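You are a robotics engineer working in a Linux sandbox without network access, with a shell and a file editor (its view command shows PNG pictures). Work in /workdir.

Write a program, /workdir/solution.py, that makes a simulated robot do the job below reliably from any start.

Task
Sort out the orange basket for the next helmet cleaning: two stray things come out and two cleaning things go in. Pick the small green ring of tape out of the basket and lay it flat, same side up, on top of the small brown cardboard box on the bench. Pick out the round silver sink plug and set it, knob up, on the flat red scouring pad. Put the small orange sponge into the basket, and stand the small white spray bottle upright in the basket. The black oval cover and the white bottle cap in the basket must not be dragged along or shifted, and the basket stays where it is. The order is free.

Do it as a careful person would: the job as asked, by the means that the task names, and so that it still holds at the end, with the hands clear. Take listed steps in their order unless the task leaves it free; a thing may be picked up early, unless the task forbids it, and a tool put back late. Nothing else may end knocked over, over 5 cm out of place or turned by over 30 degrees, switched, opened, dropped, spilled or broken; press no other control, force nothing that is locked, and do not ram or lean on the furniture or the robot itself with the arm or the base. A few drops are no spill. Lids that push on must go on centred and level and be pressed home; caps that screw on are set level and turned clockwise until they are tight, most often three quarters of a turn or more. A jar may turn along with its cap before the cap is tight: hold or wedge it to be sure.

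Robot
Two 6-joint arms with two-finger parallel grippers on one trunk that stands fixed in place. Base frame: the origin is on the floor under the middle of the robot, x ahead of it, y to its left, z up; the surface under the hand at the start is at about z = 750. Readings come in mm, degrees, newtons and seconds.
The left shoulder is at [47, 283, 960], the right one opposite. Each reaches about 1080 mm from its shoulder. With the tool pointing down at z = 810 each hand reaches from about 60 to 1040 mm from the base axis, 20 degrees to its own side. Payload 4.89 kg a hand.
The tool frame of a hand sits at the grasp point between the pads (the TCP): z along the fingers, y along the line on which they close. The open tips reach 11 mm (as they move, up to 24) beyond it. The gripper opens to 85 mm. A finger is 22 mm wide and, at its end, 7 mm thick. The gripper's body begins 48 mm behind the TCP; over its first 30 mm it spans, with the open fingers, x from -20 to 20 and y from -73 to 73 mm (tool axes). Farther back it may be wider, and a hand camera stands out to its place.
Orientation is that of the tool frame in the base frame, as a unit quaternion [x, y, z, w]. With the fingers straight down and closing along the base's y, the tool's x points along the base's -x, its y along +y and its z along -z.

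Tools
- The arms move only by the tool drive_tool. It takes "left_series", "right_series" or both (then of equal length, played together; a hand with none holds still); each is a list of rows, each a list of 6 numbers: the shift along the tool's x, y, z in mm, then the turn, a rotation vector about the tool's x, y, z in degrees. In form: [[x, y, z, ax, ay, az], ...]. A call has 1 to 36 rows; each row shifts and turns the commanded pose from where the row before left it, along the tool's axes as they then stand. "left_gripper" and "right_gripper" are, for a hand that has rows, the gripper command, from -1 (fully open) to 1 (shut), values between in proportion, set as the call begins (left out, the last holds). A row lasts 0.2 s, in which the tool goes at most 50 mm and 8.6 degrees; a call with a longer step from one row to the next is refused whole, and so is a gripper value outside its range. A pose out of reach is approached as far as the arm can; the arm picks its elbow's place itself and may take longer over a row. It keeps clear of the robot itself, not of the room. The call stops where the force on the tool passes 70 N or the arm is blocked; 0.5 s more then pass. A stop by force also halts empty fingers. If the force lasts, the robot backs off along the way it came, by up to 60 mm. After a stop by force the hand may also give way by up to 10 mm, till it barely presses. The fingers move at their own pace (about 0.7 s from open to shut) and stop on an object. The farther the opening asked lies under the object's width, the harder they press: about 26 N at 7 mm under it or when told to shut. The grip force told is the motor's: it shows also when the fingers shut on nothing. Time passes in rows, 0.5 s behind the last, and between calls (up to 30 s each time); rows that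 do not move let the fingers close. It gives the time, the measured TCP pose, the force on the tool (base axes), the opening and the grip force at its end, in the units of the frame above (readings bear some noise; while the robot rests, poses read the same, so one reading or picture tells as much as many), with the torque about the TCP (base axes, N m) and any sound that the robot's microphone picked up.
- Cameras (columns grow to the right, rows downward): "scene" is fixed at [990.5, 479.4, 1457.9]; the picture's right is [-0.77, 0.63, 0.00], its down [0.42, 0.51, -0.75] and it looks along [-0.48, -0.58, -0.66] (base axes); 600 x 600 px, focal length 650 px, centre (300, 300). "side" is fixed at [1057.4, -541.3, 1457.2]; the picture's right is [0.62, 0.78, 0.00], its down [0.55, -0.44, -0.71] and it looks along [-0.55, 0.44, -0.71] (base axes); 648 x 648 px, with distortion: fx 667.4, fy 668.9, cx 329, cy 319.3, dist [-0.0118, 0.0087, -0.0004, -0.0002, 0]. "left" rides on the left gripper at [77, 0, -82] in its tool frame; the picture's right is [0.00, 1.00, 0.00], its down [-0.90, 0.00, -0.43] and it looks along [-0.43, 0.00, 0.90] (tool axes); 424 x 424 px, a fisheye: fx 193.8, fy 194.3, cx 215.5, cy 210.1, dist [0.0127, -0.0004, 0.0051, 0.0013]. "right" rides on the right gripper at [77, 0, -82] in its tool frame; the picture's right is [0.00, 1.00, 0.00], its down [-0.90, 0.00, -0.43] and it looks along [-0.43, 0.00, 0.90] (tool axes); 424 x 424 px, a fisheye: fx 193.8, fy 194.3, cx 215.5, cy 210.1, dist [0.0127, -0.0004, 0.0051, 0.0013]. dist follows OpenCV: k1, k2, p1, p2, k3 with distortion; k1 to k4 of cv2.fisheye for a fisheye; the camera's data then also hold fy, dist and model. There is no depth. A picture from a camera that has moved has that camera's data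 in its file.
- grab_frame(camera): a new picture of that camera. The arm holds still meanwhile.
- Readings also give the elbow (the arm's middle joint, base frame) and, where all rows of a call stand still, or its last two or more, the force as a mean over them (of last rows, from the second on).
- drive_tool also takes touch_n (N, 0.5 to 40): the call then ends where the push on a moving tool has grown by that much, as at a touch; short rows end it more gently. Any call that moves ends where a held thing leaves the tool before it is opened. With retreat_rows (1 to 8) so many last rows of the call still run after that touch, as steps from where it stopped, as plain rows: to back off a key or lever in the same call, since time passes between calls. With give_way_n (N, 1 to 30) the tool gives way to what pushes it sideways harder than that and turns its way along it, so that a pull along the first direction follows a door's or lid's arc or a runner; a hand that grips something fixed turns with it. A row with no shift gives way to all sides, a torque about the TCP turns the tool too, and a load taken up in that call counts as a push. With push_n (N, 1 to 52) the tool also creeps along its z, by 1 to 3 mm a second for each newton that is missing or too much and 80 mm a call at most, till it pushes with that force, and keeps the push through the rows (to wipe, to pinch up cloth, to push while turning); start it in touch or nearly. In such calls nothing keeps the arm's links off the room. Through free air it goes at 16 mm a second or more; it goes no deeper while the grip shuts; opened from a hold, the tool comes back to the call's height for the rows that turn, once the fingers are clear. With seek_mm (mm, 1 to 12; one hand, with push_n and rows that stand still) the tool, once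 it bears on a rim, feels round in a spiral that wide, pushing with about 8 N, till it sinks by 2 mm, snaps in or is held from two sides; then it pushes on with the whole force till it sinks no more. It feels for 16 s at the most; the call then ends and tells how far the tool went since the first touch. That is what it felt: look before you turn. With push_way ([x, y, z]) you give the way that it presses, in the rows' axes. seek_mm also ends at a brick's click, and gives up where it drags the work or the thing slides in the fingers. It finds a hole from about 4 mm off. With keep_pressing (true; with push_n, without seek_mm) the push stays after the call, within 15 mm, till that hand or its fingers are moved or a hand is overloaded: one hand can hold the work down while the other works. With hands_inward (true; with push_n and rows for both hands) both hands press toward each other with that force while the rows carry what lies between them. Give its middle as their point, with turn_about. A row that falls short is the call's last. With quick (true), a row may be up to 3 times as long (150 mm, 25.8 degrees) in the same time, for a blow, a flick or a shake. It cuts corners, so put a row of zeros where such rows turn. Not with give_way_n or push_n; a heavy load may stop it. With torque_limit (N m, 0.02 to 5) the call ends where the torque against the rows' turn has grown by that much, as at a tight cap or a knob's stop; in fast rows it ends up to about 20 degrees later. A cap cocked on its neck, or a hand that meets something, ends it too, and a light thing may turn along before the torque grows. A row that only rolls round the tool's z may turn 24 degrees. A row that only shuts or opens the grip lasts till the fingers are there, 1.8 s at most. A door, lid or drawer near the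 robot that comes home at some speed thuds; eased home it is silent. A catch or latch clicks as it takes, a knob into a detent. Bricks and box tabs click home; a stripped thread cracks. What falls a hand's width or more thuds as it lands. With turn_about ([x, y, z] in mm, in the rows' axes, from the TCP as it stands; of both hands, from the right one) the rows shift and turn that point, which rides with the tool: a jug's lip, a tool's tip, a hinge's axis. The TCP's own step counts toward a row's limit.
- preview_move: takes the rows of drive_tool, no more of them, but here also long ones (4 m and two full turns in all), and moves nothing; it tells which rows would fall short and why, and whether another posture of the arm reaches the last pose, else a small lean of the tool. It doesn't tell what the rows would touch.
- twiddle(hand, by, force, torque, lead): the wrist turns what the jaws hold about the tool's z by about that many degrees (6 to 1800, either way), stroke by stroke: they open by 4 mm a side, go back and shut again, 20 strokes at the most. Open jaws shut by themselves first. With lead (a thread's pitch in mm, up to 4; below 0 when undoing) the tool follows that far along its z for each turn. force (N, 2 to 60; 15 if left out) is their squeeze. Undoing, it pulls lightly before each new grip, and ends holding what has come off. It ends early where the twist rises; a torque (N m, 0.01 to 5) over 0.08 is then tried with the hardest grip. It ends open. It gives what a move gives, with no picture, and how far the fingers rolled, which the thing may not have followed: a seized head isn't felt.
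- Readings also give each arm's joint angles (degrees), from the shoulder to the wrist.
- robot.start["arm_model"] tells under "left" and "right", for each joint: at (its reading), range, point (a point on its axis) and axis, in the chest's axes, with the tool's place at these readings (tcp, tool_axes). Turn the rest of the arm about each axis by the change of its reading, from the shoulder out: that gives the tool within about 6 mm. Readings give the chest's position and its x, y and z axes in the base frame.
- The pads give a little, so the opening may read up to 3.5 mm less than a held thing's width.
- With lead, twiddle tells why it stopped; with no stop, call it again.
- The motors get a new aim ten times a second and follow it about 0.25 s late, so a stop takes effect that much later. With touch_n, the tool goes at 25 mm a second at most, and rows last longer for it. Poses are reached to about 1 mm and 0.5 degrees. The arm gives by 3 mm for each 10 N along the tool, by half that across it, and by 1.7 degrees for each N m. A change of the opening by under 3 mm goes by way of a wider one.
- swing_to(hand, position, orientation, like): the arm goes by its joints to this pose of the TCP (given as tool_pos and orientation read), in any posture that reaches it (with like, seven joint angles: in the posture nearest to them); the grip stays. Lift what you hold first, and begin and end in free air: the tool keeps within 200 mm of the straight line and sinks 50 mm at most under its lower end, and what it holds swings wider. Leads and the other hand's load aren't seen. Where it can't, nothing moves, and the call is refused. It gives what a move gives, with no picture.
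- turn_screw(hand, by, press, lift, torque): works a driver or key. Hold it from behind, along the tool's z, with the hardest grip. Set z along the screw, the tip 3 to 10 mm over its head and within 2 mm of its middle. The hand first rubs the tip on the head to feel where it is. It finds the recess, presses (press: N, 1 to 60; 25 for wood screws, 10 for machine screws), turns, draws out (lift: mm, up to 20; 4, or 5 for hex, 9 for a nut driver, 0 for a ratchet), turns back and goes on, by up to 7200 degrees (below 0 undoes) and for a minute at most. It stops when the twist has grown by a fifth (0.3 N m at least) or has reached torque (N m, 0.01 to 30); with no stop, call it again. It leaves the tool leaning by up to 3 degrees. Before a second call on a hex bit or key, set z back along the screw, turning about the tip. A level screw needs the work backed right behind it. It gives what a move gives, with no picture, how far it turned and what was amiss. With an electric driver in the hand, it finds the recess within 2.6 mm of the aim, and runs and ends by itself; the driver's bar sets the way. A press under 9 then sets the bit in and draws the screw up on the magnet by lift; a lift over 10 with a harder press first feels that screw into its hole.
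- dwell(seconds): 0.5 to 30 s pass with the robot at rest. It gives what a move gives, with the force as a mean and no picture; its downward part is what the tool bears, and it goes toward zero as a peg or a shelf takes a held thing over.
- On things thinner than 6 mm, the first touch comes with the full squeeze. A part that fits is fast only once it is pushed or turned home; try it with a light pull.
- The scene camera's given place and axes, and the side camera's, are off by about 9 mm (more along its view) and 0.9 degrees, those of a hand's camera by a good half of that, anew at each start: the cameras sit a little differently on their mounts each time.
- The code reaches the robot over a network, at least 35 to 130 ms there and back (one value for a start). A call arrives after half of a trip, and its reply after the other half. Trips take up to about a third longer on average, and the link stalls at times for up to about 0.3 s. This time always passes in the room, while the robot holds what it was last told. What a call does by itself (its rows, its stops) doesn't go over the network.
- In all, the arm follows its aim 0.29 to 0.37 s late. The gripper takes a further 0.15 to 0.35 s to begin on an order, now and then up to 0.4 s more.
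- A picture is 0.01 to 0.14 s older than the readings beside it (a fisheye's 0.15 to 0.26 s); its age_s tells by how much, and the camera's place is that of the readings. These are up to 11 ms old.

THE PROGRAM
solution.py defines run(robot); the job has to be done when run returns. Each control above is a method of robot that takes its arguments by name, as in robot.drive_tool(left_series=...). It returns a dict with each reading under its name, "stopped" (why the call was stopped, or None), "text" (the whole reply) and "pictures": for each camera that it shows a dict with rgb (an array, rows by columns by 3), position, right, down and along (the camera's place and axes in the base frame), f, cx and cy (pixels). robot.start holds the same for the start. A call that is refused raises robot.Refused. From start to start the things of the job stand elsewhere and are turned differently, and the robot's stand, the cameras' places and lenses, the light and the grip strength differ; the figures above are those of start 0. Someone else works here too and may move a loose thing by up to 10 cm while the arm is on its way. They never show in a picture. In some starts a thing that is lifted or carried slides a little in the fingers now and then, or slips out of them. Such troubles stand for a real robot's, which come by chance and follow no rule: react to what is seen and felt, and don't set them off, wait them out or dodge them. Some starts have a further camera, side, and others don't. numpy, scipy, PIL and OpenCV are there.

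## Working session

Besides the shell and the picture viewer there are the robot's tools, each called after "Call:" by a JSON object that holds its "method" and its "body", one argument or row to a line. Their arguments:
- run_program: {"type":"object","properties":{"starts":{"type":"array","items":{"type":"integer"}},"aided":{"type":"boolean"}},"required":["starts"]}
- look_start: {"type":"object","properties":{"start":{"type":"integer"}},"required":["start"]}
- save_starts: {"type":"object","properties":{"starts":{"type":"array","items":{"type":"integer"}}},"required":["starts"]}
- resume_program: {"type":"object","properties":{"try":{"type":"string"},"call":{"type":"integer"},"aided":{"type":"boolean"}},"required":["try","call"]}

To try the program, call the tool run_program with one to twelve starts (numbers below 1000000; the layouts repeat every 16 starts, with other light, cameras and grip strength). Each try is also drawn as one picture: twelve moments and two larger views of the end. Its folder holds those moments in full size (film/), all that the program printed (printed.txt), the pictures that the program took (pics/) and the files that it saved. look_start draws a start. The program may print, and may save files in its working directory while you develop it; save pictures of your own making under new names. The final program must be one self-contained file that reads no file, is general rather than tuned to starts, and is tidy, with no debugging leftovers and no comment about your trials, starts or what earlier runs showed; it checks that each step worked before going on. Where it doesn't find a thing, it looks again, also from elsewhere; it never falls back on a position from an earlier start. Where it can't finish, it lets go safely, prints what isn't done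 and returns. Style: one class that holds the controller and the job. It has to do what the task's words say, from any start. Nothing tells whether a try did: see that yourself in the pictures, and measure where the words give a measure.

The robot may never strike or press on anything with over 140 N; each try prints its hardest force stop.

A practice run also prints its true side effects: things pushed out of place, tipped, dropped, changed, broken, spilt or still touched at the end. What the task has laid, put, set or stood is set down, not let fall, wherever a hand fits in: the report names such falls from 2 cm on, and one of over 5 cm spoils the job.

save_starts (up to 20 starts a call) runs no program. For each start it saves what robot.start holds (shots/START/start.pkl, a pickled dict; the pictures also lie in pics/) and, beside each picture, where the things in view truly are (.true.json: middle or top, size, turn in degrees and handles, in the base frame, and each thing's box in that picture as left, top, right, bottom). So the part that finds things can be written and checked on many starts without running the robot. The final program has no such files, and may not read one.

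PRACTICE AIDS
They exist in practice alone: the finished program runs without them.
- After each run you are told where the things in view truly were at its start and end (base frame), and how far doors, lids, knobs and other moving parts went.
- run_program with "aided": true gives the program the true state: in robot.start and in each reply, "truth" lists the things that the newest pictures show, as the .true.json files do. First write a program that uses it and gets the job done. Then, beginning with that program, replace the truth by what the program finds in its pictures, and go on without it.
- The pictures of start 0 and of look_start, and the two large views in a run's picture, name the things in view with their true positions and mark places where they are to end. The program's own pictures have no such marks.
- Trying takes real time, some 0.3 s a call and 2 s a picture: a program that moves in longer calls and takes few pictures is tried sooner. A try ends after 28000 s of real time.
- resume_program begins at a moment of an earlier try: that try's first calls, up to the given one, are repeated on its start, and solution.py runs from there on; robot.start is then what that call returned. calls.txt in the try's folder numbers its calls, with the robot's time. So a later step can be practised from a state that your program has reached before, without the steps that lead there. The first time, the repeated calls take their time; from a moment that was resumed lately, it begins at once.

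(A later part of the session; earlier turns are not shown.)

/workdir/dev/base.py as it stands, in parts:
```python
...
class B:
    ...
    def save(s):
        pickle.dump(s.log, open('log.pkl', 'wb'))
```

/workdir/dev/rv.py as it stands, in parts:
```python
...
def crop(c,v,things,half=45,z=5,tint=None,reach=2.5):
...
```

View /workdir/out/s412.png

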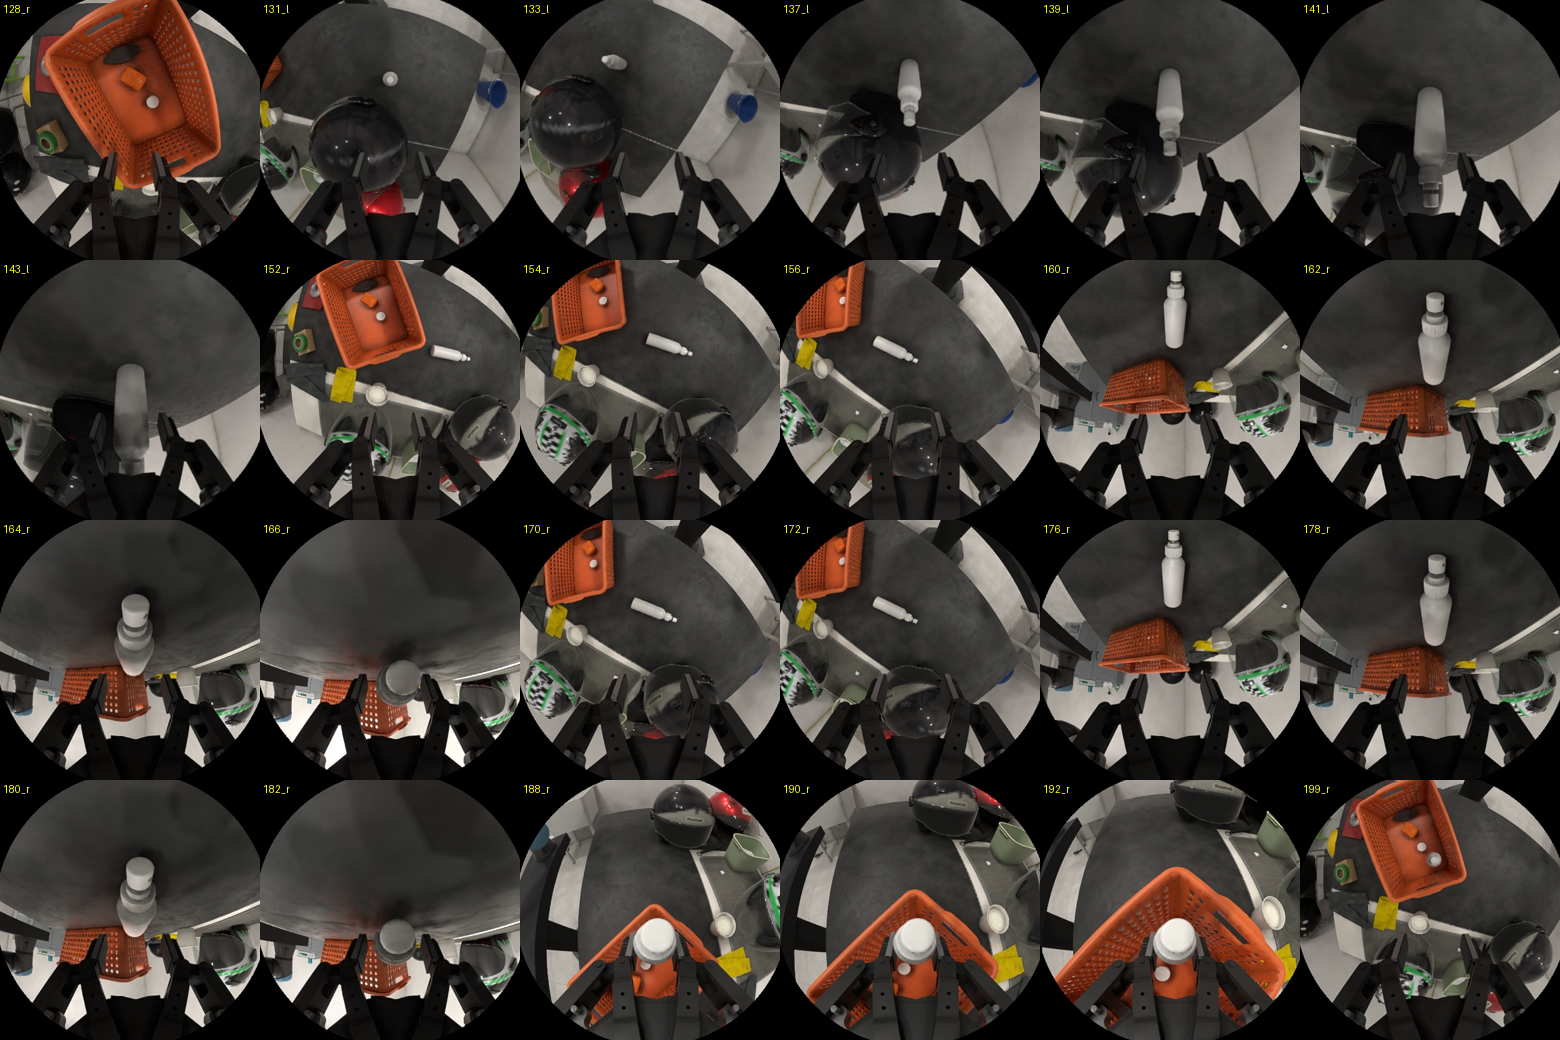

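Call:
{"method": "run_program", "body": {
  "starts": [408,409,410,411,5021,7342,11903,23456,48771,90214,314159,777780]
}}

```text
start 408: the program ran to its end; ended at 318 s after 140 calls; force stops 0; side effects: none; picture: runs/020_start408/film.png
truly, at the start (base frame, mm): insulating tape middle [607.0, 24.0, 763.0], turned 37.0 degrees; pivot kit box middle [759.0, -304.0, 770.0], turned 120.0 degrees; plug middle [694.0, 100.0, 767.0], turned 37.0 degrees; scouring pad middle [576.0, -367.0, 755.0], turned 46.0 degrees; orange applicator sponge middle [520.0, 250.0, 762.0]; basket top [631.0, 42.0, 754.0], turned 127.0 degrees; small white spray bottle middle [672.0, 388.0, 816.0], turned 171.0 degrees; spare pivot cover middle [552.0, -16.0, 758.0], turned 127.0 degrees; yellow oil bottle cap middle [643.0, 70.0, 763.0], turned 37.0 degrees; spray button middle [672.0, 388.0, 894.0], slid to -0.0 (shut 0.0, open 5.0); grey helmet visor middle [838.0, 293.0, 860.0], turned to -0.0 degrees (shut 0.0, open 75.0); orange basket middle [631.0, 42.0, 815.0], turned 127.0 degrees; grey helmet middle [838.0, 379.0, 879.0], turned 0.0 degrees
truly, at the end (base frame, mm): insulating tape middle [759.0, -304.0, 799.0], turned -9.0 degrees; pivot kit box middle [759.0, -304.0, 770.0], turned 121.0 degrees; plug middle [575.0, -367.0, 772.0], turned 46.0 degrees; scouring pad middle [576.0, -367.0, 754.0], turned 46.0 degrees; orange applicator sponge middle [608.0, 24.0, 766.0]; basket top [631.0, 42.0, 754.0], turned 127.0 degrees; small white spray bottle middle [702.0, 61.0, 820.0], turned 176.0 degrees; spare pivot cover middle [552.0, -16.0, 758.0], turned 127.0 degrees; yellow oil bottle cap middle [643.0, 70.0, 763.0], turned 37.0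 degrees
truly, parts that move: spray button slides from 0 (shut) to 5 (open) mm: -0 at the start, -0 to -0 on the way, -0 at the end; grey helmet visor turns from 0 (shut) to 75 (open) degrees: -0 at the start, -0 to -0 on the way, -0 at the end; white helmet visor turns from 0 (shut) to 75 (open) degrees: -0 at the start, -0 to -0 on the way, -0 at the end; black and yellow helmet visor turns from 0 (shut) to 75 (open) degrees: -0 at the start, -0 to -0 on the way, -0 at the end; red helmet visor turns from 0 (shut) to 75 (open) degrees: 39.6 at the start, 39.6 to 39.6 on the way, 39.6 at the end; grey helmet right vent slider slides from 0 (shut) to 9 (open) mm: -0 at the start, -0 to -0 on the way, -0 at the end

start 409: the program ran to its end; ended at 353 s after 154 calls; force stops 0; side effects: none; picture: runs/020_start409/film.png
truly, at the start (base frame, mm): insulating tape middle [527.0, -110.0, 763.0], turned -85.0 degrees; pivot kit box middle [753.0, -207.0, 770.0], turned -115.0 degrees; plug middle [546.0, -224.0, 767.0], turned -85.0 degrees; scouring pad middle [562.0, -429.0, 755.0], turned 168.0 degrees; orange applicator sponge middle [520.0, 250.0, 762.0]; basket top [530.0, -140.0, 754.0], turned 5.0 degrees; small white spray bottle middle [559.0, 149.0, 816.0], turned 52.0 degrees; spare pivot cover middle [522.0, -42.0, 758.0], turned 6.0 degrees; yellow oil bottle cap middle [547.0, -165.0, 763.0], turned -85.0 degrees; spray button middle [559.0, 149.0, 894.0], slid to -0.0 (shut 0.0, open 5.0); orange basket middle [530.0, -140.0, 815.0], turned 5.0 degrees; grey helmet visor middle [838.0, 293.0, 860.0], turned to -0.0 degrees (shut 0.0, open 75.0); paper cup middle [864.0, -77.0, 778.0], turned -90.0 degrees; grey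 helmet middle [838.0, 378.0, 879.0], turned 0.0 degrees; chin strap ring middle [901.0, 245.0, 755.0], turned -90.0 degrees; white helmet visor middle [996.0, -86.0, 850.0], turned to -0.0 degrees (shut 0.0, open 75.0)
truly, at the end (base frame, mm): insulating tape middle [753.0, -209.0, 799.0], turned -56.0 degrees; pivot kit box middle [753.0, -207.0, 770.0], turned -115.0 degrees; plug middle [563.0, -431.0, 772.0], turned -76.0 degrees; scouring pad middle [562.0, -429.0, 754.0], turned 168.0 degrees; orange applicator sponge middle [527.0, -103.0, 766.0]; basket top [530.0, -140.0, 754.0], turned 5.0 degrees; small white spray bottle middle [529.0, -217.0, 820.0], turned -33.0 degrees; spare pivot cover middle [522.0, -43.0, 758.0], turned 5.0 degrees; yellow oil bottle cap middle [547.0, -165.0, 763.0], turned -85.0 degrees; spray button middle [529.0, -217.0, 898.0], slid to -0.0 (shut 0.0, open 5.0)
truly, parts that move: spray button slides from 0 (shut) to 5 (open) mm: -0 at the start, -0 to -0 on the way, -0 at the end; grey helmet visor turns from 0 (shut) to 75 (open) degrees: -0 at the start, -0 to -0 on the way, -0 at the end; white helmet visor turns from 0 (shut) to 75 (open) degrees: -0 at the start, -0 to -0 on the way, -0 at the end; grey helmet right vent slider slides from 0 (shut) to 9 (open) mm: -0 at the start, -0 to -0 on the way, -0 at the end; black and yellow helmet visor turns from 0 (shut) to 75 (open) degrees: -0 at the start, -0 to -0 on the way, -0 at the end; white helmet left vent slider slides from 0 (shut) to 9 (open) mm: -0 at the start, -0 to -0 on the way, -0 at the end

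start 410: the program ran to its end; ended at 314 s after 140 calls; force stops 0; side effects: none; picture: runs/020_start410/film.png
truly, at the start (base frame, mm): insulating tape middle [615.0, -37.0, 763.0], turned -17.0 degrees; pivot kit box middle [719.0, -455.0, 770.0], turned 174.0 degrees; plug middle [728.0, -63.0, 767.0], turned -17.0 degrees; scouring pad middle [558.0, -484.0, 755.0], turned 152.0 degrees; orange applicator sponge middle [570.0, 200.0, 762.0]; basket top [644.0, -46.0, 754.0], turned 73.0 degrees; small white spray bottle middle [545.0, 299.0, 816.0], turned -55.0 degrees; spare pivot cover middle [550.0, -17.0, 758.0], turned 74.0 degrees; yellow oil bottle cap middle [673.0, -39.0, 763.0], turned -17.0 degrees; spray button middle [545.0, 299.0, 894.0], slid to -0.0 (shut 0.0, open 5.0); orange basket middle [644.0, -46.0, 815.0], turned 73.0 degrees; grey helmet visor middle [888.0, 243.0, 860.0], turned to -0.0 degrees (shut 0.0, open 75.0); grey helmet middle [888.0, 329.0, 879.0], turned 0.0 degrees
truly, at the end (base frame, mm): insulating tape middle [719.0, -454.0, 799.0], turned 42.0 degrees; pivot kit box middle [719.0, -455.0, 770.0], turned 174.0 degrees; plug middle [557.0, -484.0, 772.0], turned -13.0 degrees; scouring pad middle [558.0, -484.0, 754.0], turned 152.0 degrees; orange applicator sponge middle [614.0, -38.0, 766.0]; basket top [644.0, -46.0, 754.0], turned 73.0 degrees; small white spray bottle middle [705.0, -90.0, 820.0], turned -110.0 degrees; spare pivot cover middle [550.0, -17.0, 758.0], turned 74.0 degrees; yellow oil bottle cap middle [673.0, -40.0, 763.0], turned -17.0 degrees
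truly, parts that move: spray button slides from 0 (shut) to 5 (open) mm: -0 at the start, -0 to -0 on the way, -0 at the end; grey helmet visor turns from 0 (shut) to 75 (open) degrees: -0 at the start, -0 to -0 on the way, -0 at the end; grey helmet right vent slider slides from 0 (shut) to 9 (open) mm: -0 at the start, -0 to -0 on the way, -0 at the end; white helmet visor turns from 0 (shut) to 75 (open) degrees: -0 at the start, -0 to -0 on the way, -0 at the end; black and yellow helmet visor turns from 0 (shut) to 75 (open) degrees: -0 at the start, -0 to -0 on the way, -0 at the end

start 411: the program ran to its end; ended at 367 s after 161 calls; force stops 0; side effects: none; picture: runs/020_start411/film.png
truly, at the start (base frame, mm): insulating tape middle [595.0, -125.0, 763.0], turned 168.0 degrees; pivot kit box middle [646.0, -440.0, 770.0], turned -80.0 degrees; plug middle [481.0, -110.0, 767.0], turned 168.0 degrees; scouring pad middle [445.0, -372.0, 754.0], turned 105.0 degrees; orange applicator sponge middle [520.0, 250.0, 762.0]; basket top [566.0, -119.0, 754.0], turned -102.0 degrees; small white spray bottle middle [497.0, 350.0, 816.0], turned 32.0 degrees; spare pivot cover middle [662.0, -139.0, 758.0], turned -101.0 degrees; yellow oil bottle cap middle [537.0, -129.0, 763.0], turned 168.0 degrees; spray button middle [497.0, 350.0, 894.0], slid to -0.0 (shut 0.0, open 5.0); orange basket middle [566.0, -119.0, 815.0], turned -102.0 degrees; grey buffing cloth middle [917.0, -404.0, 759.0], its own corners [[870.0, -288.0, 758.0], [948.0, -506.0, 767.0], [879.0, -482.0, 761.0], [961.0, -271.0, 774.0]], 50% lying open; grey helmet visor middle [838.0, 293.0, 860.0], turned to -0.0 degrees (shut 0.0, open 75.0); paper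 cup middle [864.0, -77.0, 778.0], turned -90.0 degrees; grey helmet middle [838.0, 378.0, 879.0], turned 0.0 degrees
truly, at the end (base frame, mm): insulating tape middle [646.0, -438.0, 799.0], turned 152.0 degrees; pivot kit box middle [646.0, -440.0, 770.0], turned -80.0 degrees; plug middle [444.0, -372.0, 772.0], turned -110.0 degrees; scouring pad middle [445.0, -372.0, 754.0], turned 105.0 degrees; orange applicator sponge middle [596.0, -127.0, 766.0]; basket top [566.0, -119.0, 754.0], turned -102.0 degrees; small white spray bottle middle [529.0, -74.0, 820.0], turned 176.0 degrees; spare pivot cover middle [662.0, -139.0, 758.0], turned -101.0 degrees; yellow oil bottle cap middle [538.0, -129.0, 763.0], turned 168.0 degrees
truly, parts that move: spray button slides from 0 (shut) to 5 (open) mm: -0 at the start, -0 to -0 on the way, -0 at the end; grey helmet visor turns from 0 (shut) to 75 (open) degrees: -0 at the start, -0 to -0 on the way, -0 at the end; grey helmet right vent slider slides from 0 (shut) to 9 (open) mm: -0 at the start, -0 to -0 on the way, -0 at the end; red helmet visor turns from 0 (shut) to 75 (open) degrees: 39.6 at the start, 39.6 to 39.6 on the way, 39.6 at the end; white helmet visor turns from 0 (shut) to 75 (open) degrees: -0 at the start, -0 to -0 on the way, -0 at the end; black and yellow helmet visor turns from 0 (shut) to 75 (open) degrees: -0 at the start, -0 to -0 on the way, -0 at the end
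Trouble with the bottle: the bottle slipped out of the fingers.

start 5021: the program ran to its end; ended at 322 s after 144 calls; force stops 0; side effects: none; picture: runs/020_start5021/film.png
truly, at the start (base frame, mm): insulating tape middle [512.0, -186.0, 763.0], turned 2.0 degrees; pivot kit box middle [767.0, -338.0, 770.0], turned -164.0 degrees; plug middle [627.0, -174.0, 767.0], turned 2.0 degrees; scouring pad middle [537.0, -413.0, 755.0], turned -31.0 degrees; orange applicator sponge middle [520.0, 250.0, 762.0]; basket top [542.0, -185.0, 754.0], turned 92.0 degrees; small white spray bottle middle [745.0, 12.0, 816.0], turned -74.0 degrees; spare pivot cover middle [444.0, -188.0, 758.0], turned 93.0 degrees; yellow oil bottle cap middle [567.0, -169.0, 763.0], turned 2.0 degrees; spray button middle [745.0, 12.0, 894.0], slid to -0.0 (shut 0.0, open 5.0); orange basket middle [542.0, -185.0, 815.0], turned 92.0 degrees; grey helmet visor middle [838.0, 293.0, 860.0], turned to -0.0 degrees (shut 0.0, open 75.0); paper cup middle [864.0, -77.0, 778.0], turned -90.0 degrees; grey buffing cloth middle [917.0, -404.0, 759.0], its own corners [[870.0, -288.0, 758.0], [948.0, -506.0, 767.0], [879.0, -482.0, 761.0], [961.0, -271.0, 774.0]], 50% lying open
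truly, at the end (base frame, mm): insulating tape middle [767.0, -339.0, 799.0], turned 68.0 degrees; pivot kit box middle [767.0, -338.0, 770.0], turned -164.0 degrees; plug middle [536.0, -413.0, 772.0], turned -1.0 degrees; scouring pad middle [537.0, -413.0, 754.0], turned -31.0 degrees; orange applicator sponge middle [510.0, -185.0, 766.0]; basket top [542.0, -185.0, 754.0], turned 92.0 degrees; small white spray bottle middle [624.0, -182.0, 820.0], turned -93.0 degrees; spare pivot cover middle [444.0, -188.0, 758.0], turned 93.0 degrees; yellow oil bottle cap middle [567.0, -169.0, 763.0], turned 2.0 degrees
truly, parts that move: spray button slides from 0 (shut) to 5 (open) mm: -0 at the start, -0 to -0 on the way, -0 at the end; grey helmet visor turns from 0 (shut) to 75 (open) degrees: -0 at the start, -0 to -0 on the way, -0 at the end; grey helmet right vent slider slides from 0 (shut) to 9 (open) mm: -0 at the start, -0 to -0 on the way, -0 at the end; white helmet visor turns from 0 (shut) to 75 (open) degrees: -0 at the start, -0 to -0 on the way, -0 at the end; black and yellow helmet visor turns from 0 (shut) to 75 (open) degrees: -0 at the start, -0 to -0 on the way, -0 at the end

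start 7342: the program ran to its end; ended at 338 s after 145 calls; force stops 0; side effects: none; picture: runs/020_start7342/film.png
truly, at the start (base frame, mm): insulating tape middle [491.0, -29.0, 763.0], turned 15.0 degrees; pivot kit box middle [667.0, -349.0, 770.0], turned 150.0 degrees; plug middle [600.0, 10.0, 767.0], turned 15.0 degrees; scouring pad middle [492.0, -265.0, 755.0], turned -156.0 degrees; orange applicator sponge middle [520.0, 250.0, 762.0]; basket top [520.0, -21.0, 754.0], turned 106.0 degrees; small white spray bottle middle [430.0, 193.0, 816.0], turned -111.0 degrees; spare pivot cover middle [426.0, -47.0, 758.0], turned 106.0 degrees; yellow oil bottle cap middle [541.0, 0.0, 763.0], turned 15.0 degrees; spray button middle [430.0, 193.0, 894.0], slid to -0.0 (shut 0.0, open 5.0); orange basket middle [520.0, -21.0, 815.0], turned 106.0 degrees; grey helmet visor middle [838.0, 293.0, 860.0], turned to -0.0 degrees (shut 0.0, open 75.0); grey helmet middle [838.0, 379.0, 879.0], turned 0.0 degrees
truly, at the end (base frame, mm): insulating tape middle [667.0, -349.0, 799.0], turned 20.0 degrees; pivot kit box middle [667.0, -349.0, 770.0], turned 150.0 degrees; plug middle [492.0, -264.0, 772.0], turned 13.0 degrees; scouring pad middle [492.0, -265.0, 754.0], turned -156.0 degrees; orange applicator sponge middle [489.0, -31.0, 766.0]; basket top [520.0, -20.0, 754.0], turned 106.0 degrees; small white spray bottle middle [598.0, -1.0, 820.0], turned -97.0 degrees; spare pivot cover middle [426.0, -47.0, 758.0], turned 106.0 degrees; yellow oil bottle cap middle [541.0, 1.0, 763.0], turned 16.0 degrees
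truly, parts that move: spray button slides from 0 (shut) to 5 (open) mm: -0 at the start, -0 to -0 on the way, -0 at the end; grey helmet visor turns from 0 (shut) to 75 (open) degrees: -0 at the start, -0 to -0 on the way, -0 at the end; red helmet visor turns from 0 (shut) to 75 (open) degrees: 39.6 at the start, 39.6 to 39.6 on the way, 39.6 at the end; grey helmet right vent slider slides from 0 (shut) to 9 (open) mm: -0 at the start, -0 to -0 on the way, -0 at the end; white helmet visor turns from 0 (shut) to 75 (open) degrees: -0 at the start, -0 to -0 on the way, -0 at the end; black and yellow helmet visor turns from 0 (shut) to 75 (open) degrees: -0 at the start, -0 to -0 on the way, -0 at the end

start 11903: the program ran to its end; ended at 323 s after 139 calls; force stops 0; side effects: none; picture: runs/020_start11903/film.png
truly, at the start (base frame, mm): insulating tape middle [626.0, 20.0, 763.0], turned -68.0 degrees; pivot kit box middle [682.0, -372.0, 770.0], turned 129.0 degrees; plug middle [677.0, -84.0, 767.0], turned -68.0 degrees; scouring pad middle [497.0, -305.0, 755.0], turned -129.0 degrees; orange applicator sponge middle [520.0, 250.0, 762.0]; basket top [637.0, -8.0, 754.0], turned 22.0 degrees; small white spray bottle middle [626.0, 279.0, 816.0], turned -53.0 degrees; spare pivot cover middle [600.0, 83.0, 758.0], turned 23.0 degrees; yellow oil bottle cap middle [661.0, -27.0, 763.0], turned -68.0 degrees; spray button middle [626.0, 279.0, 894.0], slid to -0.0 (shut 0.0, open 5.0); orange basket middle [637.0, -8.0, 815.0], turned 22.0 degrees; grey helmet visor middle [838.0, 293.0, 860.0], turned to -0.0 degrees (shut 0.0, open 75.0); grey helmet middle [838.0, 378.0, 879.0], turned 0.0 degrees; paper cup middle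 [864.0, -77.0, 778.0], turned -90.0 degrees; yellow polishing cloth middle [899.0, -217.0, 754.0], its own corners [[818.0, -175.0, 753.0], [847.0, -179.0, 753.0], [978.0, -214.0, 757.0], [955.0, -163.0, 758.0]], 59% lying open; grey buffing cloth middle [917.0, -404.0, 759.0], its own corners [[870.0, -288.0, 758.0], [948.0, -506.0, 767.0], [879.0, -482.0, 761.0], [961.0, -271.0, 774.0]], 50% lying open
truly, at the end (base frame, mm): insulating tape middle [682.0, -374.0, 799.0], turned -178.0 degrees; pivot kit box middle [682.0, -372.0, 770.0], turned 129.0 degrees; plug middle [497.0, -303.0, 772.0], turned -66.0 degrees; scouring pad middle [497.0, -305.0, 754.0], turned -129.0 degrees; orange applicator sponge middle [624.0, 26.0, 766.0]; basket top [637.0, -8.0, 754.0], turned 22.0 degrees; small white spray bottle middle [666.0, -76.0, 820.0], turned -128.0 degrees; spare pivot cover middle [600.0, 83.0, 758.0], turned 23.0 degrees; yellow oil bottle cap middle [661.0, -26.0, 763.0], turned -68.0 degrees
truly, parts that move: spray button slides from 0 (shut) to 5 (open) mm: -0 at the start, -0 to -0 on the way, -0 at the end; grey helmet visor turns from 0 (shut) to 75 (open) degrees: -0 at the start, -0 to -0 on the way, -0 at the end; white helmet visor turns from 0 (shut) to 75 (open) degrees: -0 at the start, -0 to -0 on the way, -0 at the end; black and yellow helmet visor turns from 0 (shut) to 75 (open) degrees: -0 at the start, -0 to -0 on the way, -0 at the end; grey helmet right vent slider slides from 0 (shut) to 9 (open) mm: -0 at the start, -0 to -0 on the way, -0 at the end

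start 23456: the program ran to its end; ended at 308 s after 138 calls; force stops 0; side effects: none; picture: runs/020_start23456/film.png
truly, at the start (base frame, mm): insulating tape middle [581.0, 69.0, 763.0], turned 0.0 degrees; pivot kit box middle [721.0, -378.0, 770.0], turned 19.0 degrees; plug middle [696.0, 78.0, 767.0], turned 0.0 degrees; scouring pad middle [514.0, -200.0, 755.0], turned 31.0 degrees; orange applicator sponge middle [520.0, 300.0, 762.0]; basket top [611.0, 69.0, 754.0], turned 90.0 degrees; small white spray bottle middle [412.0, 209.0, 816.0], turned -175.0 degrees; spare pivot cover middle [513.0, 69.0, 758.0], turned 91.0 degrees; yellow oil bottle cap middle [637.0, 84.0, 763.0], turned 0.0 degrees; spray button middle [412.0, 209.0, 894.0], slid to -0.0 (shut 0.0, open 5.0); grey helmet visor middle [838.0, 343.0, 860.0], turned to -0.0 degrees (shut 0.0, open 75.0); orange basket middle [611.0, 69.0, 815.0], turned 90.0 degrees; grey helmet middle [838.0, 429.0, 879.0], turned 0.0 degrees; paper cup middle [864.0, -27.0, 778.0], turned -90.0 degrees; yellow polishing cloth middle [899.0, -167.0, 754.0], its own corners [[818.0, -125.0, 753.0], [847.0, -129.0, 753.0], [978.0, -164.0, 757.0], [955.0, -113.0, 758.0]], 59% lying open; grey buffing cloth middle [917.0, -354.0, 759.0], its own corners [[870.0, -238.0, 758.0], [948.0, -456.0, 767.0], [880.0, -432.0, 761.0], [961.0, -221.0, 774.0]], 50% lying open
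truly, at the end (base frame, mm): insulating tape middle [722.0, -379.0, 799.0], turned 70.0 degrees; pivot kit box middle [721.0, -378.0, 770.0], turned 18.0 degrees; plug middle [515.0, -201.0, 772.0], turned -4.0 degrees; scouring pad middle [514.0, -200.0, 754.0], turned 31.0 degrees; orange applicator sponge middle [578.0, 64.0, 766.0]; basket top [611.0, 69.0, 754.0], turned 90.0 degrees; small white spray bottle middle [683.0, 44.0, 820.0], turned 145.0 degrees; spare pivot cover middle [513.0, 68.0, 758.0], turned 91.0 degrees; yellow oil bottle cap middle [637.0, 84.0, 763.0], turned 0.0 degrees
truly, parts that move: spray button slides from 0 (shut) to 5 (open) mm: -0 at the start, -0 to -0 on the way, -0 at the end; grey helmet visor turns from 0 (shut) to 75 (open) degrees: -0 at the start, -0 to -0 on the way, -0 at the end; grey helmet right vent slider slides from 0 (shut) to 9 (open) mm: -0 at the start, -0 to -0 on the way, -0 at the end; white helmet visor turns from 0 (shut) to 75 (open) degrees: -0 at the start, -0 to -0 on the way, -0 at the end; black and yellow helmet visor turns from 0 (shut) to 75 (open) degrees: -0 at the start, -0 to -0 on the way, -0 at the end

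start 48771: the program ran to its end; ended at 318 s after 143 calls; force stops 0; side effects: none; picture: runs/020_start48771/film.png
truly, at the start (base frame, mm): insulating tape middle [591.0, 44.0, 763.0], turned 24.0 degrees; pivot kit box middle [741.0, -258.0, 770.0], turned -153.0 degrees; plug middle [692.0, 98.0, 767.0], turned 24.0 degrees; scouring pad middle [583.0, -195.0, 755.0], turned 170.0 degrees; orange applicator sponge middle [520.0, 300.0, 762.0]; basket top [618.0, 56.0, 754.0], turned 114.0 degrees; small white spray bottle middle [444.0, 301.0, 816.0], turned 153.0 degrees; spare pivot cover middle [528.0, 16.0, 758.0], turned 115.0 degrees; yellow oil bottle cap middle [636.0, 80.0, 763.0], turned 24.0 degrees; spray button middle [444.0, 301.0, 894.0], slid to -0.0 (shut 0.0, open 5.0); orange basket middle [618.0, 56.0, 815.0], turned 114.0 degrees; grey helmet visor middle [838.0, 343.0, 860.0], turned to -0.0 degrees (shut 0.0, open 75.0); grey helmet middle [838.0, 428.0, 879.0], turned 0.0 degrees; paper cup middle [864.0, -27.0, 778.0], turned -90.0 degrees; chin strap ring middle [901.0, 295.0, 755.0], turned -90.0 degrees
truly, at the end (base frame, mm): insulating tape middle [740.0, -259.0, 799.0], turned 83.0 degrees; pivot kit box middle [741.0, -258.0, 770.0], turned -153.0 degrees; plug middle [584.0, -193.0, 772.0], turned 30.0 degrees; scouring pad middle [583.0, -195.0, 754.0], turned 170.0 degrees; orange applicator sponge middle [604.0, 21.0, 766.0]; basket top [618.0, 56.0, 754.0], turned 114.0 degrees; small white spray bottle middle [693.0, 59.0, 820.0], turned 117.0 degrees; spare pivot cover middle [528.0, 17.0, 758.0], turned 115.0 degrees; yellow oil bottle cap middle [635.0, 80.0, 763.0], turned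 24.0 degrees
truly, parts that move: spray button slides from 0 (shut) to 5 (open) mm: -0 at the start, -0 to -0 on the way, -0 at the end; grey helmet visor turns from 0 (shut) to 75 (open) degrees: -0 at the start, -0 to -0 on the way, -0 at the end; red helmet visor turns from 0 (shut) to 75 (open) degrees: 39.6 at the start, 39.6 to 39.6 on the way, 39.6 at the end; white helmet visor turns from 0 (shut) to 75 (open) degrees: -0 at the start, -0 to -0 on the way, -0 at the end

start 90214: the program ran to its end; ended at 314 s after 140 calls; force stops 0; side effects: none; picture: runs/020_start90214/film.png
truly, at the start (base frame, mm): insulating tape middle [524.0, -118.0, 763.0], turned 23.0 degrees; pivot kit box middle [692.0, -355.0, 770.0], turned 165.0 degrees; plug middle [627.0, -65.0, 767.0], turned 23.0 degrees; scouring pad middle [554.0, -405.0, 755.0], turned 100.0 degrees; orange applicator sponge middle [470.0, 250.0, 762.0]; basket top [552.0, -106.0, 754.0], turned 113.0 degrees; small white spray bottle middle [704.0, 93.0, 816.0], turned -144.0 degrees; spare pivot cover middle [462.0, -144.0, 758.0], turned 114.0 degrees; yellow oil bottle cap middle [570.0, -82.0, 763.0], turned 23.0 degrees; spray button middle [704.0, 93.0, 894.0], slid to -0.0 (shut 0.0, open 5.0); grey helmet visor middle [788.0, 293.0, 860.0], turned to -0.0 degrees (shut 0.0, open 75.0); grey helmet middle [788.0, 379.0, 879.0], turned 0.0 degrees; grey helmet right vent slider middle [734.0, 481.0, 957.0], slid to -0.0 (shut 0.0, open 9.0); grey buffing cloth middle [867.0, -404.0, 759.0], its own corners [[820.0, -288.0, 758.0], [898.0, -506.0, 767.0], [830.0, -482.0, 761.0], [911.0, -271.0, 774.0]], 50% lying open; chin strap ring middle [851.0,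 245.0, 755.0], turned -90.0 degrees; orange basket middle [552.0, -106.0, 815.0], turned 113.0 degrees
truly, at the end (base frame, mm): insulating tape middle [692.0, -356.0, 799.0], turned 43.0 degrees; pivot kit box middle [692.0, -355.0, 770.0], turned 165.0 degrees; plug middle [554.0, -405.0, 772.0], turned 20.0 degrees; scouring pad middle [554.0, -405.0, 754.0], turned 100.0 degrees; orange applicator sponge middle [521.0, -120.0, 766.0]; basket top [552.0, -106.0, 754.0], turned 113.0 degrees; small white spray bottle middle [622.0, -76.0, 820.0], turned -94.0 degrees; spare pivot cover middle [462.0, -144.0, 758.0], turned 114.0 degrees; yellow oil bottle cap middle [570.0, -82.0, 763.0], turned 23.0 degrees
truly, parts that move: spray button slides from 0 (shut) to 5 (open) mm: -0 at the start, -0 to -0 on the way, -0 at the end; grey helmet visor turns from 0 (shut) to 75 (open) degrees: -0 at the start, -0 to -0 on the way, -0 at the end; grey helmet right vent slider slides from 0 (shut) to 9 (open) mm: -0 at the start, -0 to -0 on the way, -0 at the end; red helmet visor turns from 0 (shut) to 75 (open) degrees: 39.6 at the start, 39.6 to 39.6 on the way, 39.6 at the end; white helmet visor turns from 0 (shut) to 75 (open) degrees: -0 at the start, -0 to -0 on the way, -0 at the end; black and yellow helmet visor turns from 0 (shut) to 75 (open) degrees: -0 at the start, -0 to -0 on the way, -0 at the end

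start 314159: the program ran to its end; ended at 330 s after 139 calls; force stops 0; side effects: none; picture: runs/020_start314159/film.png
truly, at the start (base frame, mm): insulating tape middle [626.0, 20.0, 763.0], turned -68.0 degrees; pivot kit box middle [682.0, -372.0, 770.0], turned 129.0 degrees; plug middle [677.0, -84.0, 767.0], turned -68.0 degrees; scouring pad middle [497.0, -305.0, 755.0], turned -129.0 degrees; orange applicator sponge middle [520.0, 250.0, 762.0]; basket top [637.0, -8.0, 754.0], turned 22.0 degrees; small white spray bottle middle [626.0, 279.0, 816.0], turned -53.0 degrees; spare pivot cover middle [600.0, 83.0, 758.0], turned 23.0 degrees; yellow oil bottle cap middle [661.0, -27.0, 763.0], turned -68.0 degrees; spray button middle [626.0, 279.0, 894.0], slid to -0.0 (shut 0.0, open 5.0); grey helmet visor middle [838.0, 293.0, 860.0], turned to -0.0 degrees (shut 0.0, open 75.0); grey helmet middle [838.0, 378.0, 879.0], turned 0.0 degrees; grey helmet left vent slider middle [892.0, 481.0, 957.0], slid to -0.0 (shut 0.0, open 9.0); chin strap ring middle [901.0, 245.0, 755.0], turned -90.0 degrees; orange basket middle [637.0, -8.0, 815.0], turned 22.0 degrees; yellow polishing cloth middle [899.0, -217.0, 754.0], its own corners [[818.0, -175.0, 753.0], [847.0, -179.0, 753.0], [978.0, -214.0, 757.0], [955.0, -163.0, 758.0]], 59% lying open
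truly, at the end (base frame, mm): insulating tape middle [685.0, -372.0, 799.0], turned -1.0 degrees; pivot kit box middle [682.0, -372.0, 770.0], turned 129.0 degrees; plug middle [497.0, -305.0, 772.0], turned -68.0 degrees; scouring pad middle [497.0, -305.0, 754.0], turned -129.0 degrees; orange applicator sponge middle [625.0, 20.0, 766.0]; basket top [637.0, -8.0, 754.0], turned 22.0 degrees; small white spray bottle middle [661.0, -78.0, 820.0], turned -133.0 degrees; spare pivot cover middle [600.0, 82.0, 758.0], turned 23.0 degrees; yellow oil bottle cap middle [660.0, -27.0, 763.0], turned -68.0 degrees
truly, parts that move: spray button slides from 0 (shut) to 5 (open) mm: -0 at the start, -0 to -0 on the way, -0 at the end; grey helmet visor turns from 0 (shut) to 75 (open) degrees: -0 at the start, -0 to -0 on the way, -0 at the end; grey helmet left vent slider slides from 0 (shut) to 9 (open) mm: -0 at the start, -0 to -0 on the way, -0 at the end; red helmet visor turns from 0 (shut) to 75 (open) degrees: 39.6 at the start, 39.6 to 39.6 on the way, 39.6 at the end; white helmet visor turns from 0 (shut) to 75 (open) degrees: -0 at the start, -0 to -0 on the way, -0 at the end; black and yellow helmet visor turns from 0 (shut) to 75 (open) degrees: -0 at the start, -0 to -0 on the way, -0 at the end; grey helmet right vent slider slides from 0 (shut) to 9 (open) mm: -0 at the start, -0 to -0 on the way, -0 at the end; white helmet right vent slider slides from 0 (shut) to 9 (open) mm: -0 at the start, -0 to -0 on the way, -0 at the end

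start 777780: the program ran to its end; ended at 315 s after 138 calls; force stops 0; side effects: none; picture: runs/020_start777780/film.png
truly, at the start (base frame, mm): insulating tape middle [513.0, 44.0, 763.0], turned 87.0 degrees; pivot kit box middle [767.0, -356.0, 770.0], turned -111.0 degrees; plug middle [511.0, 159.0, 767.0], turned 87.0 degrees; scouring pad middle [569.0, -411.0, 755.0], turned -178.0 degrees; orange applicator sponge middle [520.0, 300.0, 762.0]; basket top [515.0, 74.0, 754.0], turned 177.0 degrees; small white spray bottle middle [753.0, 94.0, 816.0], turned 88.0 degrees; spare pivot cover middle [510.0, -24.0, 758.0], turned 178.0 degrees; yellow oil bottle cap middle [501.0, 101.0, 763.0], turned 87.0 degrees; spray button middle [753.0, 94.0, 894.0], slid to -0.0 (shut 0.0, open 5.0); grey helmet visor middle [838.0, 343.0, 860.0], turned to -0.0 degrees (shut 0.0, open 75.0); orange basket middle [515.0, 74.0, 815.0], turned 177.0 degrees; grey helmet middle [838.0, 428.0, 879.0], turned 0.0 degrees; grey helmet right vent slider middle [784.0, 531.0, 957.0], slid to -0.0 (shut 0.0, open 9.0); grey buffing cloth middle [917.0, -354.0, 759.0], its own corners [[870.0, -238.0, 758.0], [948.0, -456.0, 767.0], [879.0, -432.0, 761.0], [961.0, -221.0, 774.0]], 50% lying open; chin strap ring middle [901.0, 295.0, 755.0], turned -90.0 degrees
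truly, at the end (base frame, mm): insulating tape middle [767.0, -355.0, 799.0], turned 118.0 degrees; pivot kit box middle [767.0, -356.0, 770.0], turned -111.0 degrees; plug middle [570.0, -411.0, 772.0], turned 74.0 degrees; scouring pad middle [569.0, -411.0, 754.0], turned -178.0 degrees; orange applicator sponge middle [512.0, 45.0, 766.0]; basket top [514.0, 74.0, 754.0], turned 177.0 degrees; small white spray bottle middle [523.0, 147.0, 820.0], turned -136.0 degrees; spare pivot cover middle [509.0, -24.0, 758.0], turned 178.0 degrees; yellow oil bottle cap middle [500.0, 101.0, 763.0], turned 87.0 degrees
truly, parts that move: spray button slides from 0 (shut) to 5 (open) mm: -0 at the start, -0 to -0 on the way, -0 at the end; grey helmet visor turns from 0 (shut) to 75 (open) degrees: -0 at the start, -0 to -0 on the way, -0 at the end; grey helmet right vent slider slides from 0 (shut) to 9 (open) mm: -0 at the start, -0 to -0 on the way, -0 at the end; red helmet visor turns from 0 (shut) to 75 (open) degrees: 39.6 at the start, 39.6 to 39.6 on the way, 39.6 at the end; white helmet visor turns from 0 (shut) to 75 (open) degrees: -0 at the start, -0 to -0 on the way, -0 at the end; black and yellow helmet visor turns from 0 (shut) to 75 (open) degrees: -0 at the start, -0 to -0 on the way, -0 at the end
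```

```bash
cd /workdir; cmp solution.py dev/final_c.py && cmp solution.py runs/020_start411/solution.py && echo same; grep -nE "open\(|truth|pickle|imwrite|\.save|trial|TODO|debug" solution.py; grep -n "print(" solution.py; grep -c "^class " solution.py; grep -H . runs/019_*/printed.txt runs/020_*/printed.txt; python3 - <<'E'
from PIL import Image, ImageDraw
import glob
ds=sorted(glob.glob('runs/020_start*'))
s=380;cols=4
M=Image.new('RGB',(cols*s,3*s+2*253))
for i,d in enumerate(ds):
    im=Image.open(sorted(glob.glob(d+'/film/*.png'))[-1]).convert('RGB');w,h=im.size
    im=im.crop(((w-h)//2,0,(w+h)//2,h)).resize((s,s));ImageDraw.Draw(im).text((3,3),d.split('start')[1],fill=(255,255,0));M.paste(im,((i%cols)*s,(i//cols)*s))
ps=[p for p in sorted(glob.glob('runs/020_start411/pics/*.png'))][-20:-8]
for i,p in enumerate(ps):
    im=Image.open(p).convert('RGB').resize((253,253));ImageDraw.Draw(im).text((3,3),'411 '+p.split('/')[-1][:5],fill=(255,255,0));M.paste(im,((i%6)*253,3*s+(i//6)*253))
M.save('out/ends020.png')
E
```

```text
same
1035:                print(f"Trouble in letting go: {trouble}.")
1068:                print(f"Trouble with the {name}: {trouble}.")
1087:            print(f"Giving up: {trouble}.")
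1092:            print(f"The hand could not be parked: {trouble}.")
1095:                print(f"Not done: the {name} was not seen in its place ({target}).")
1098:                print(f"Not done: the {name} has not stayed where it was.")
1
runs/019_start412/printed.txt:Trouble with the bottle: the bottle slipped out of the fingers.
runs/020_start411/printed.txt:Trouble with the bottle: the bottle slipped out of the fingers.
```

View /workdir/out/ends020.png

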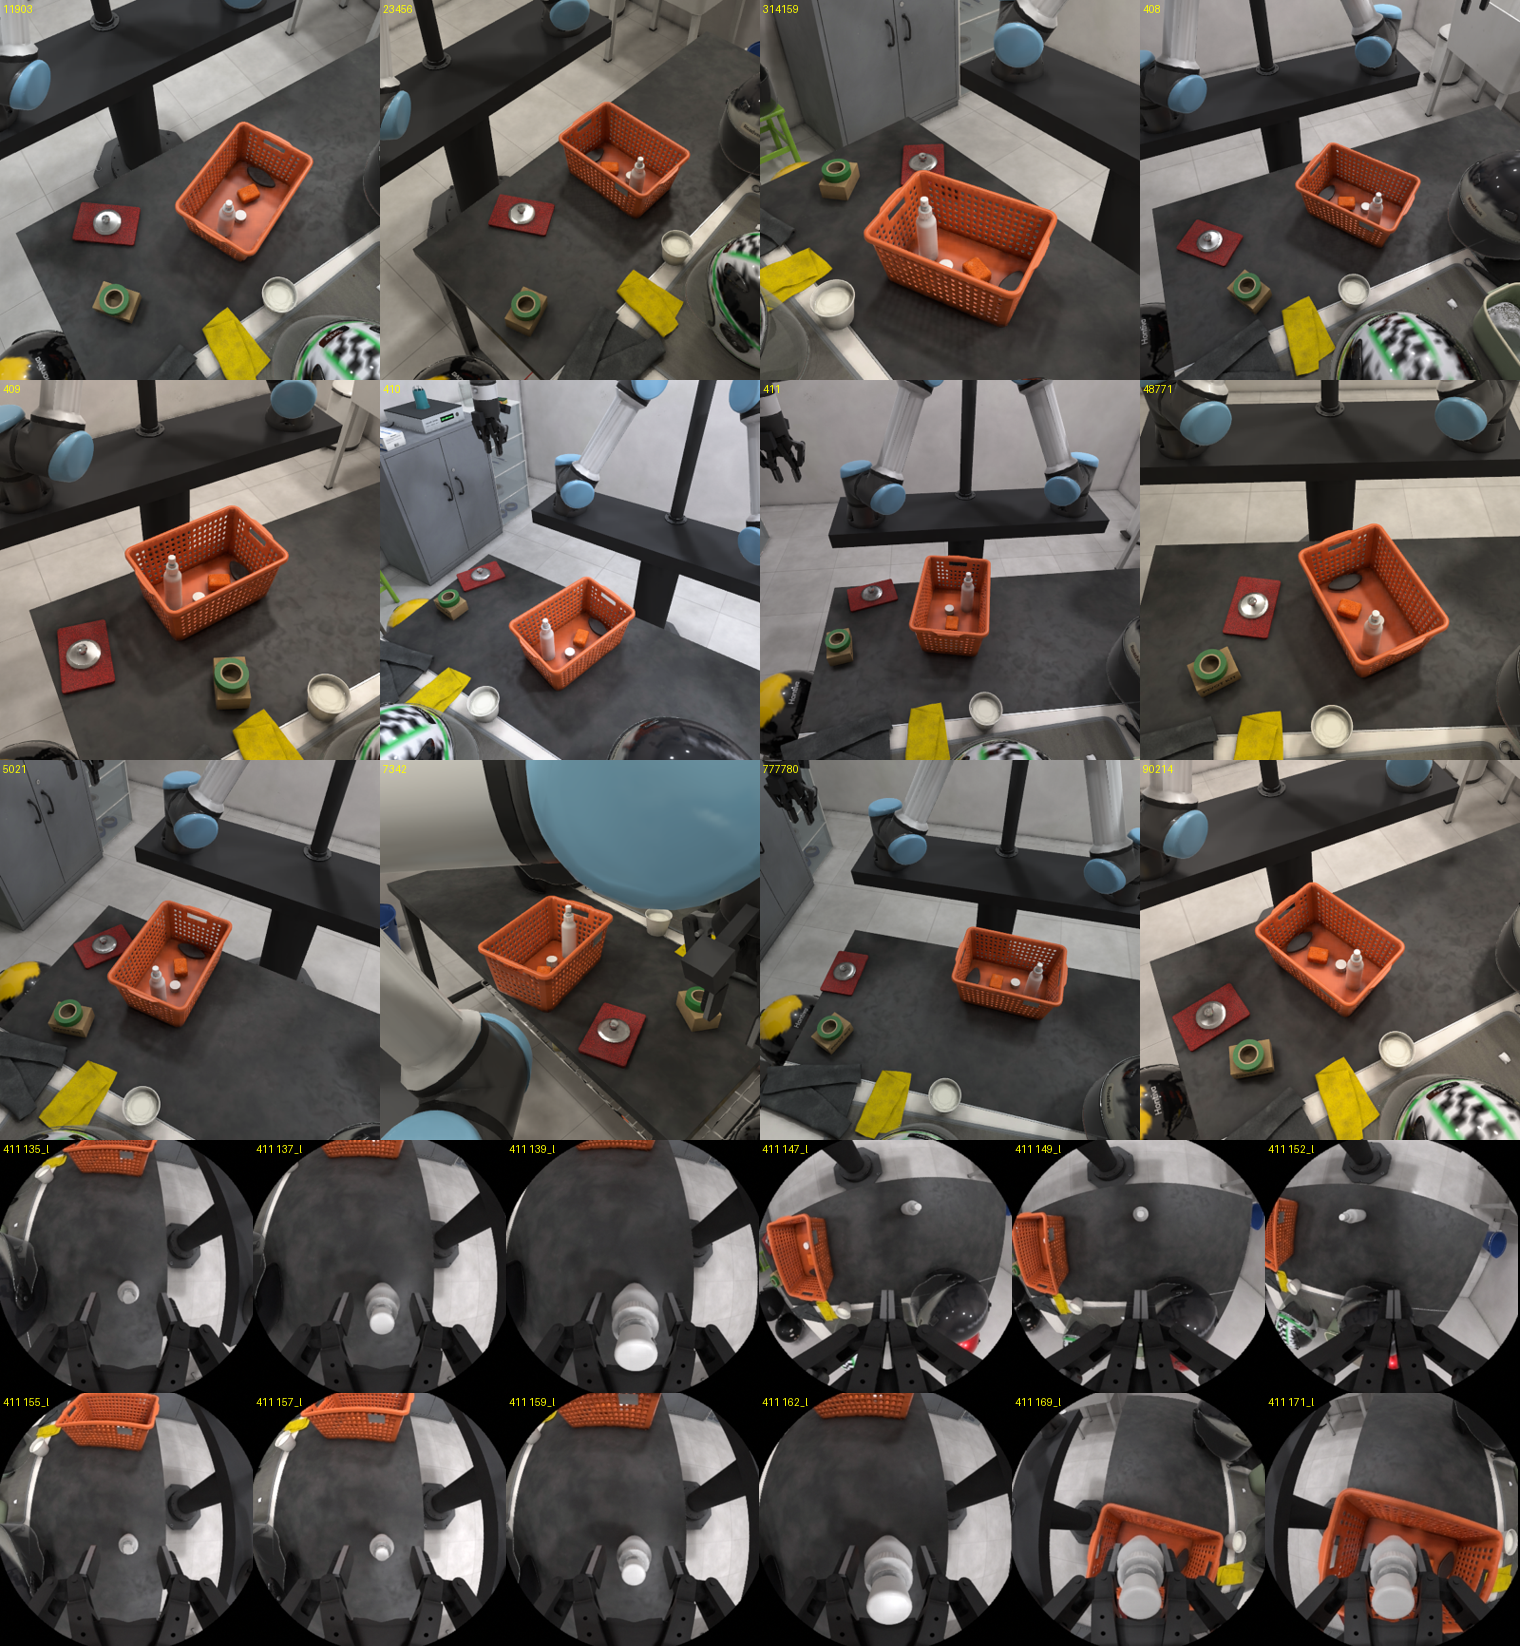

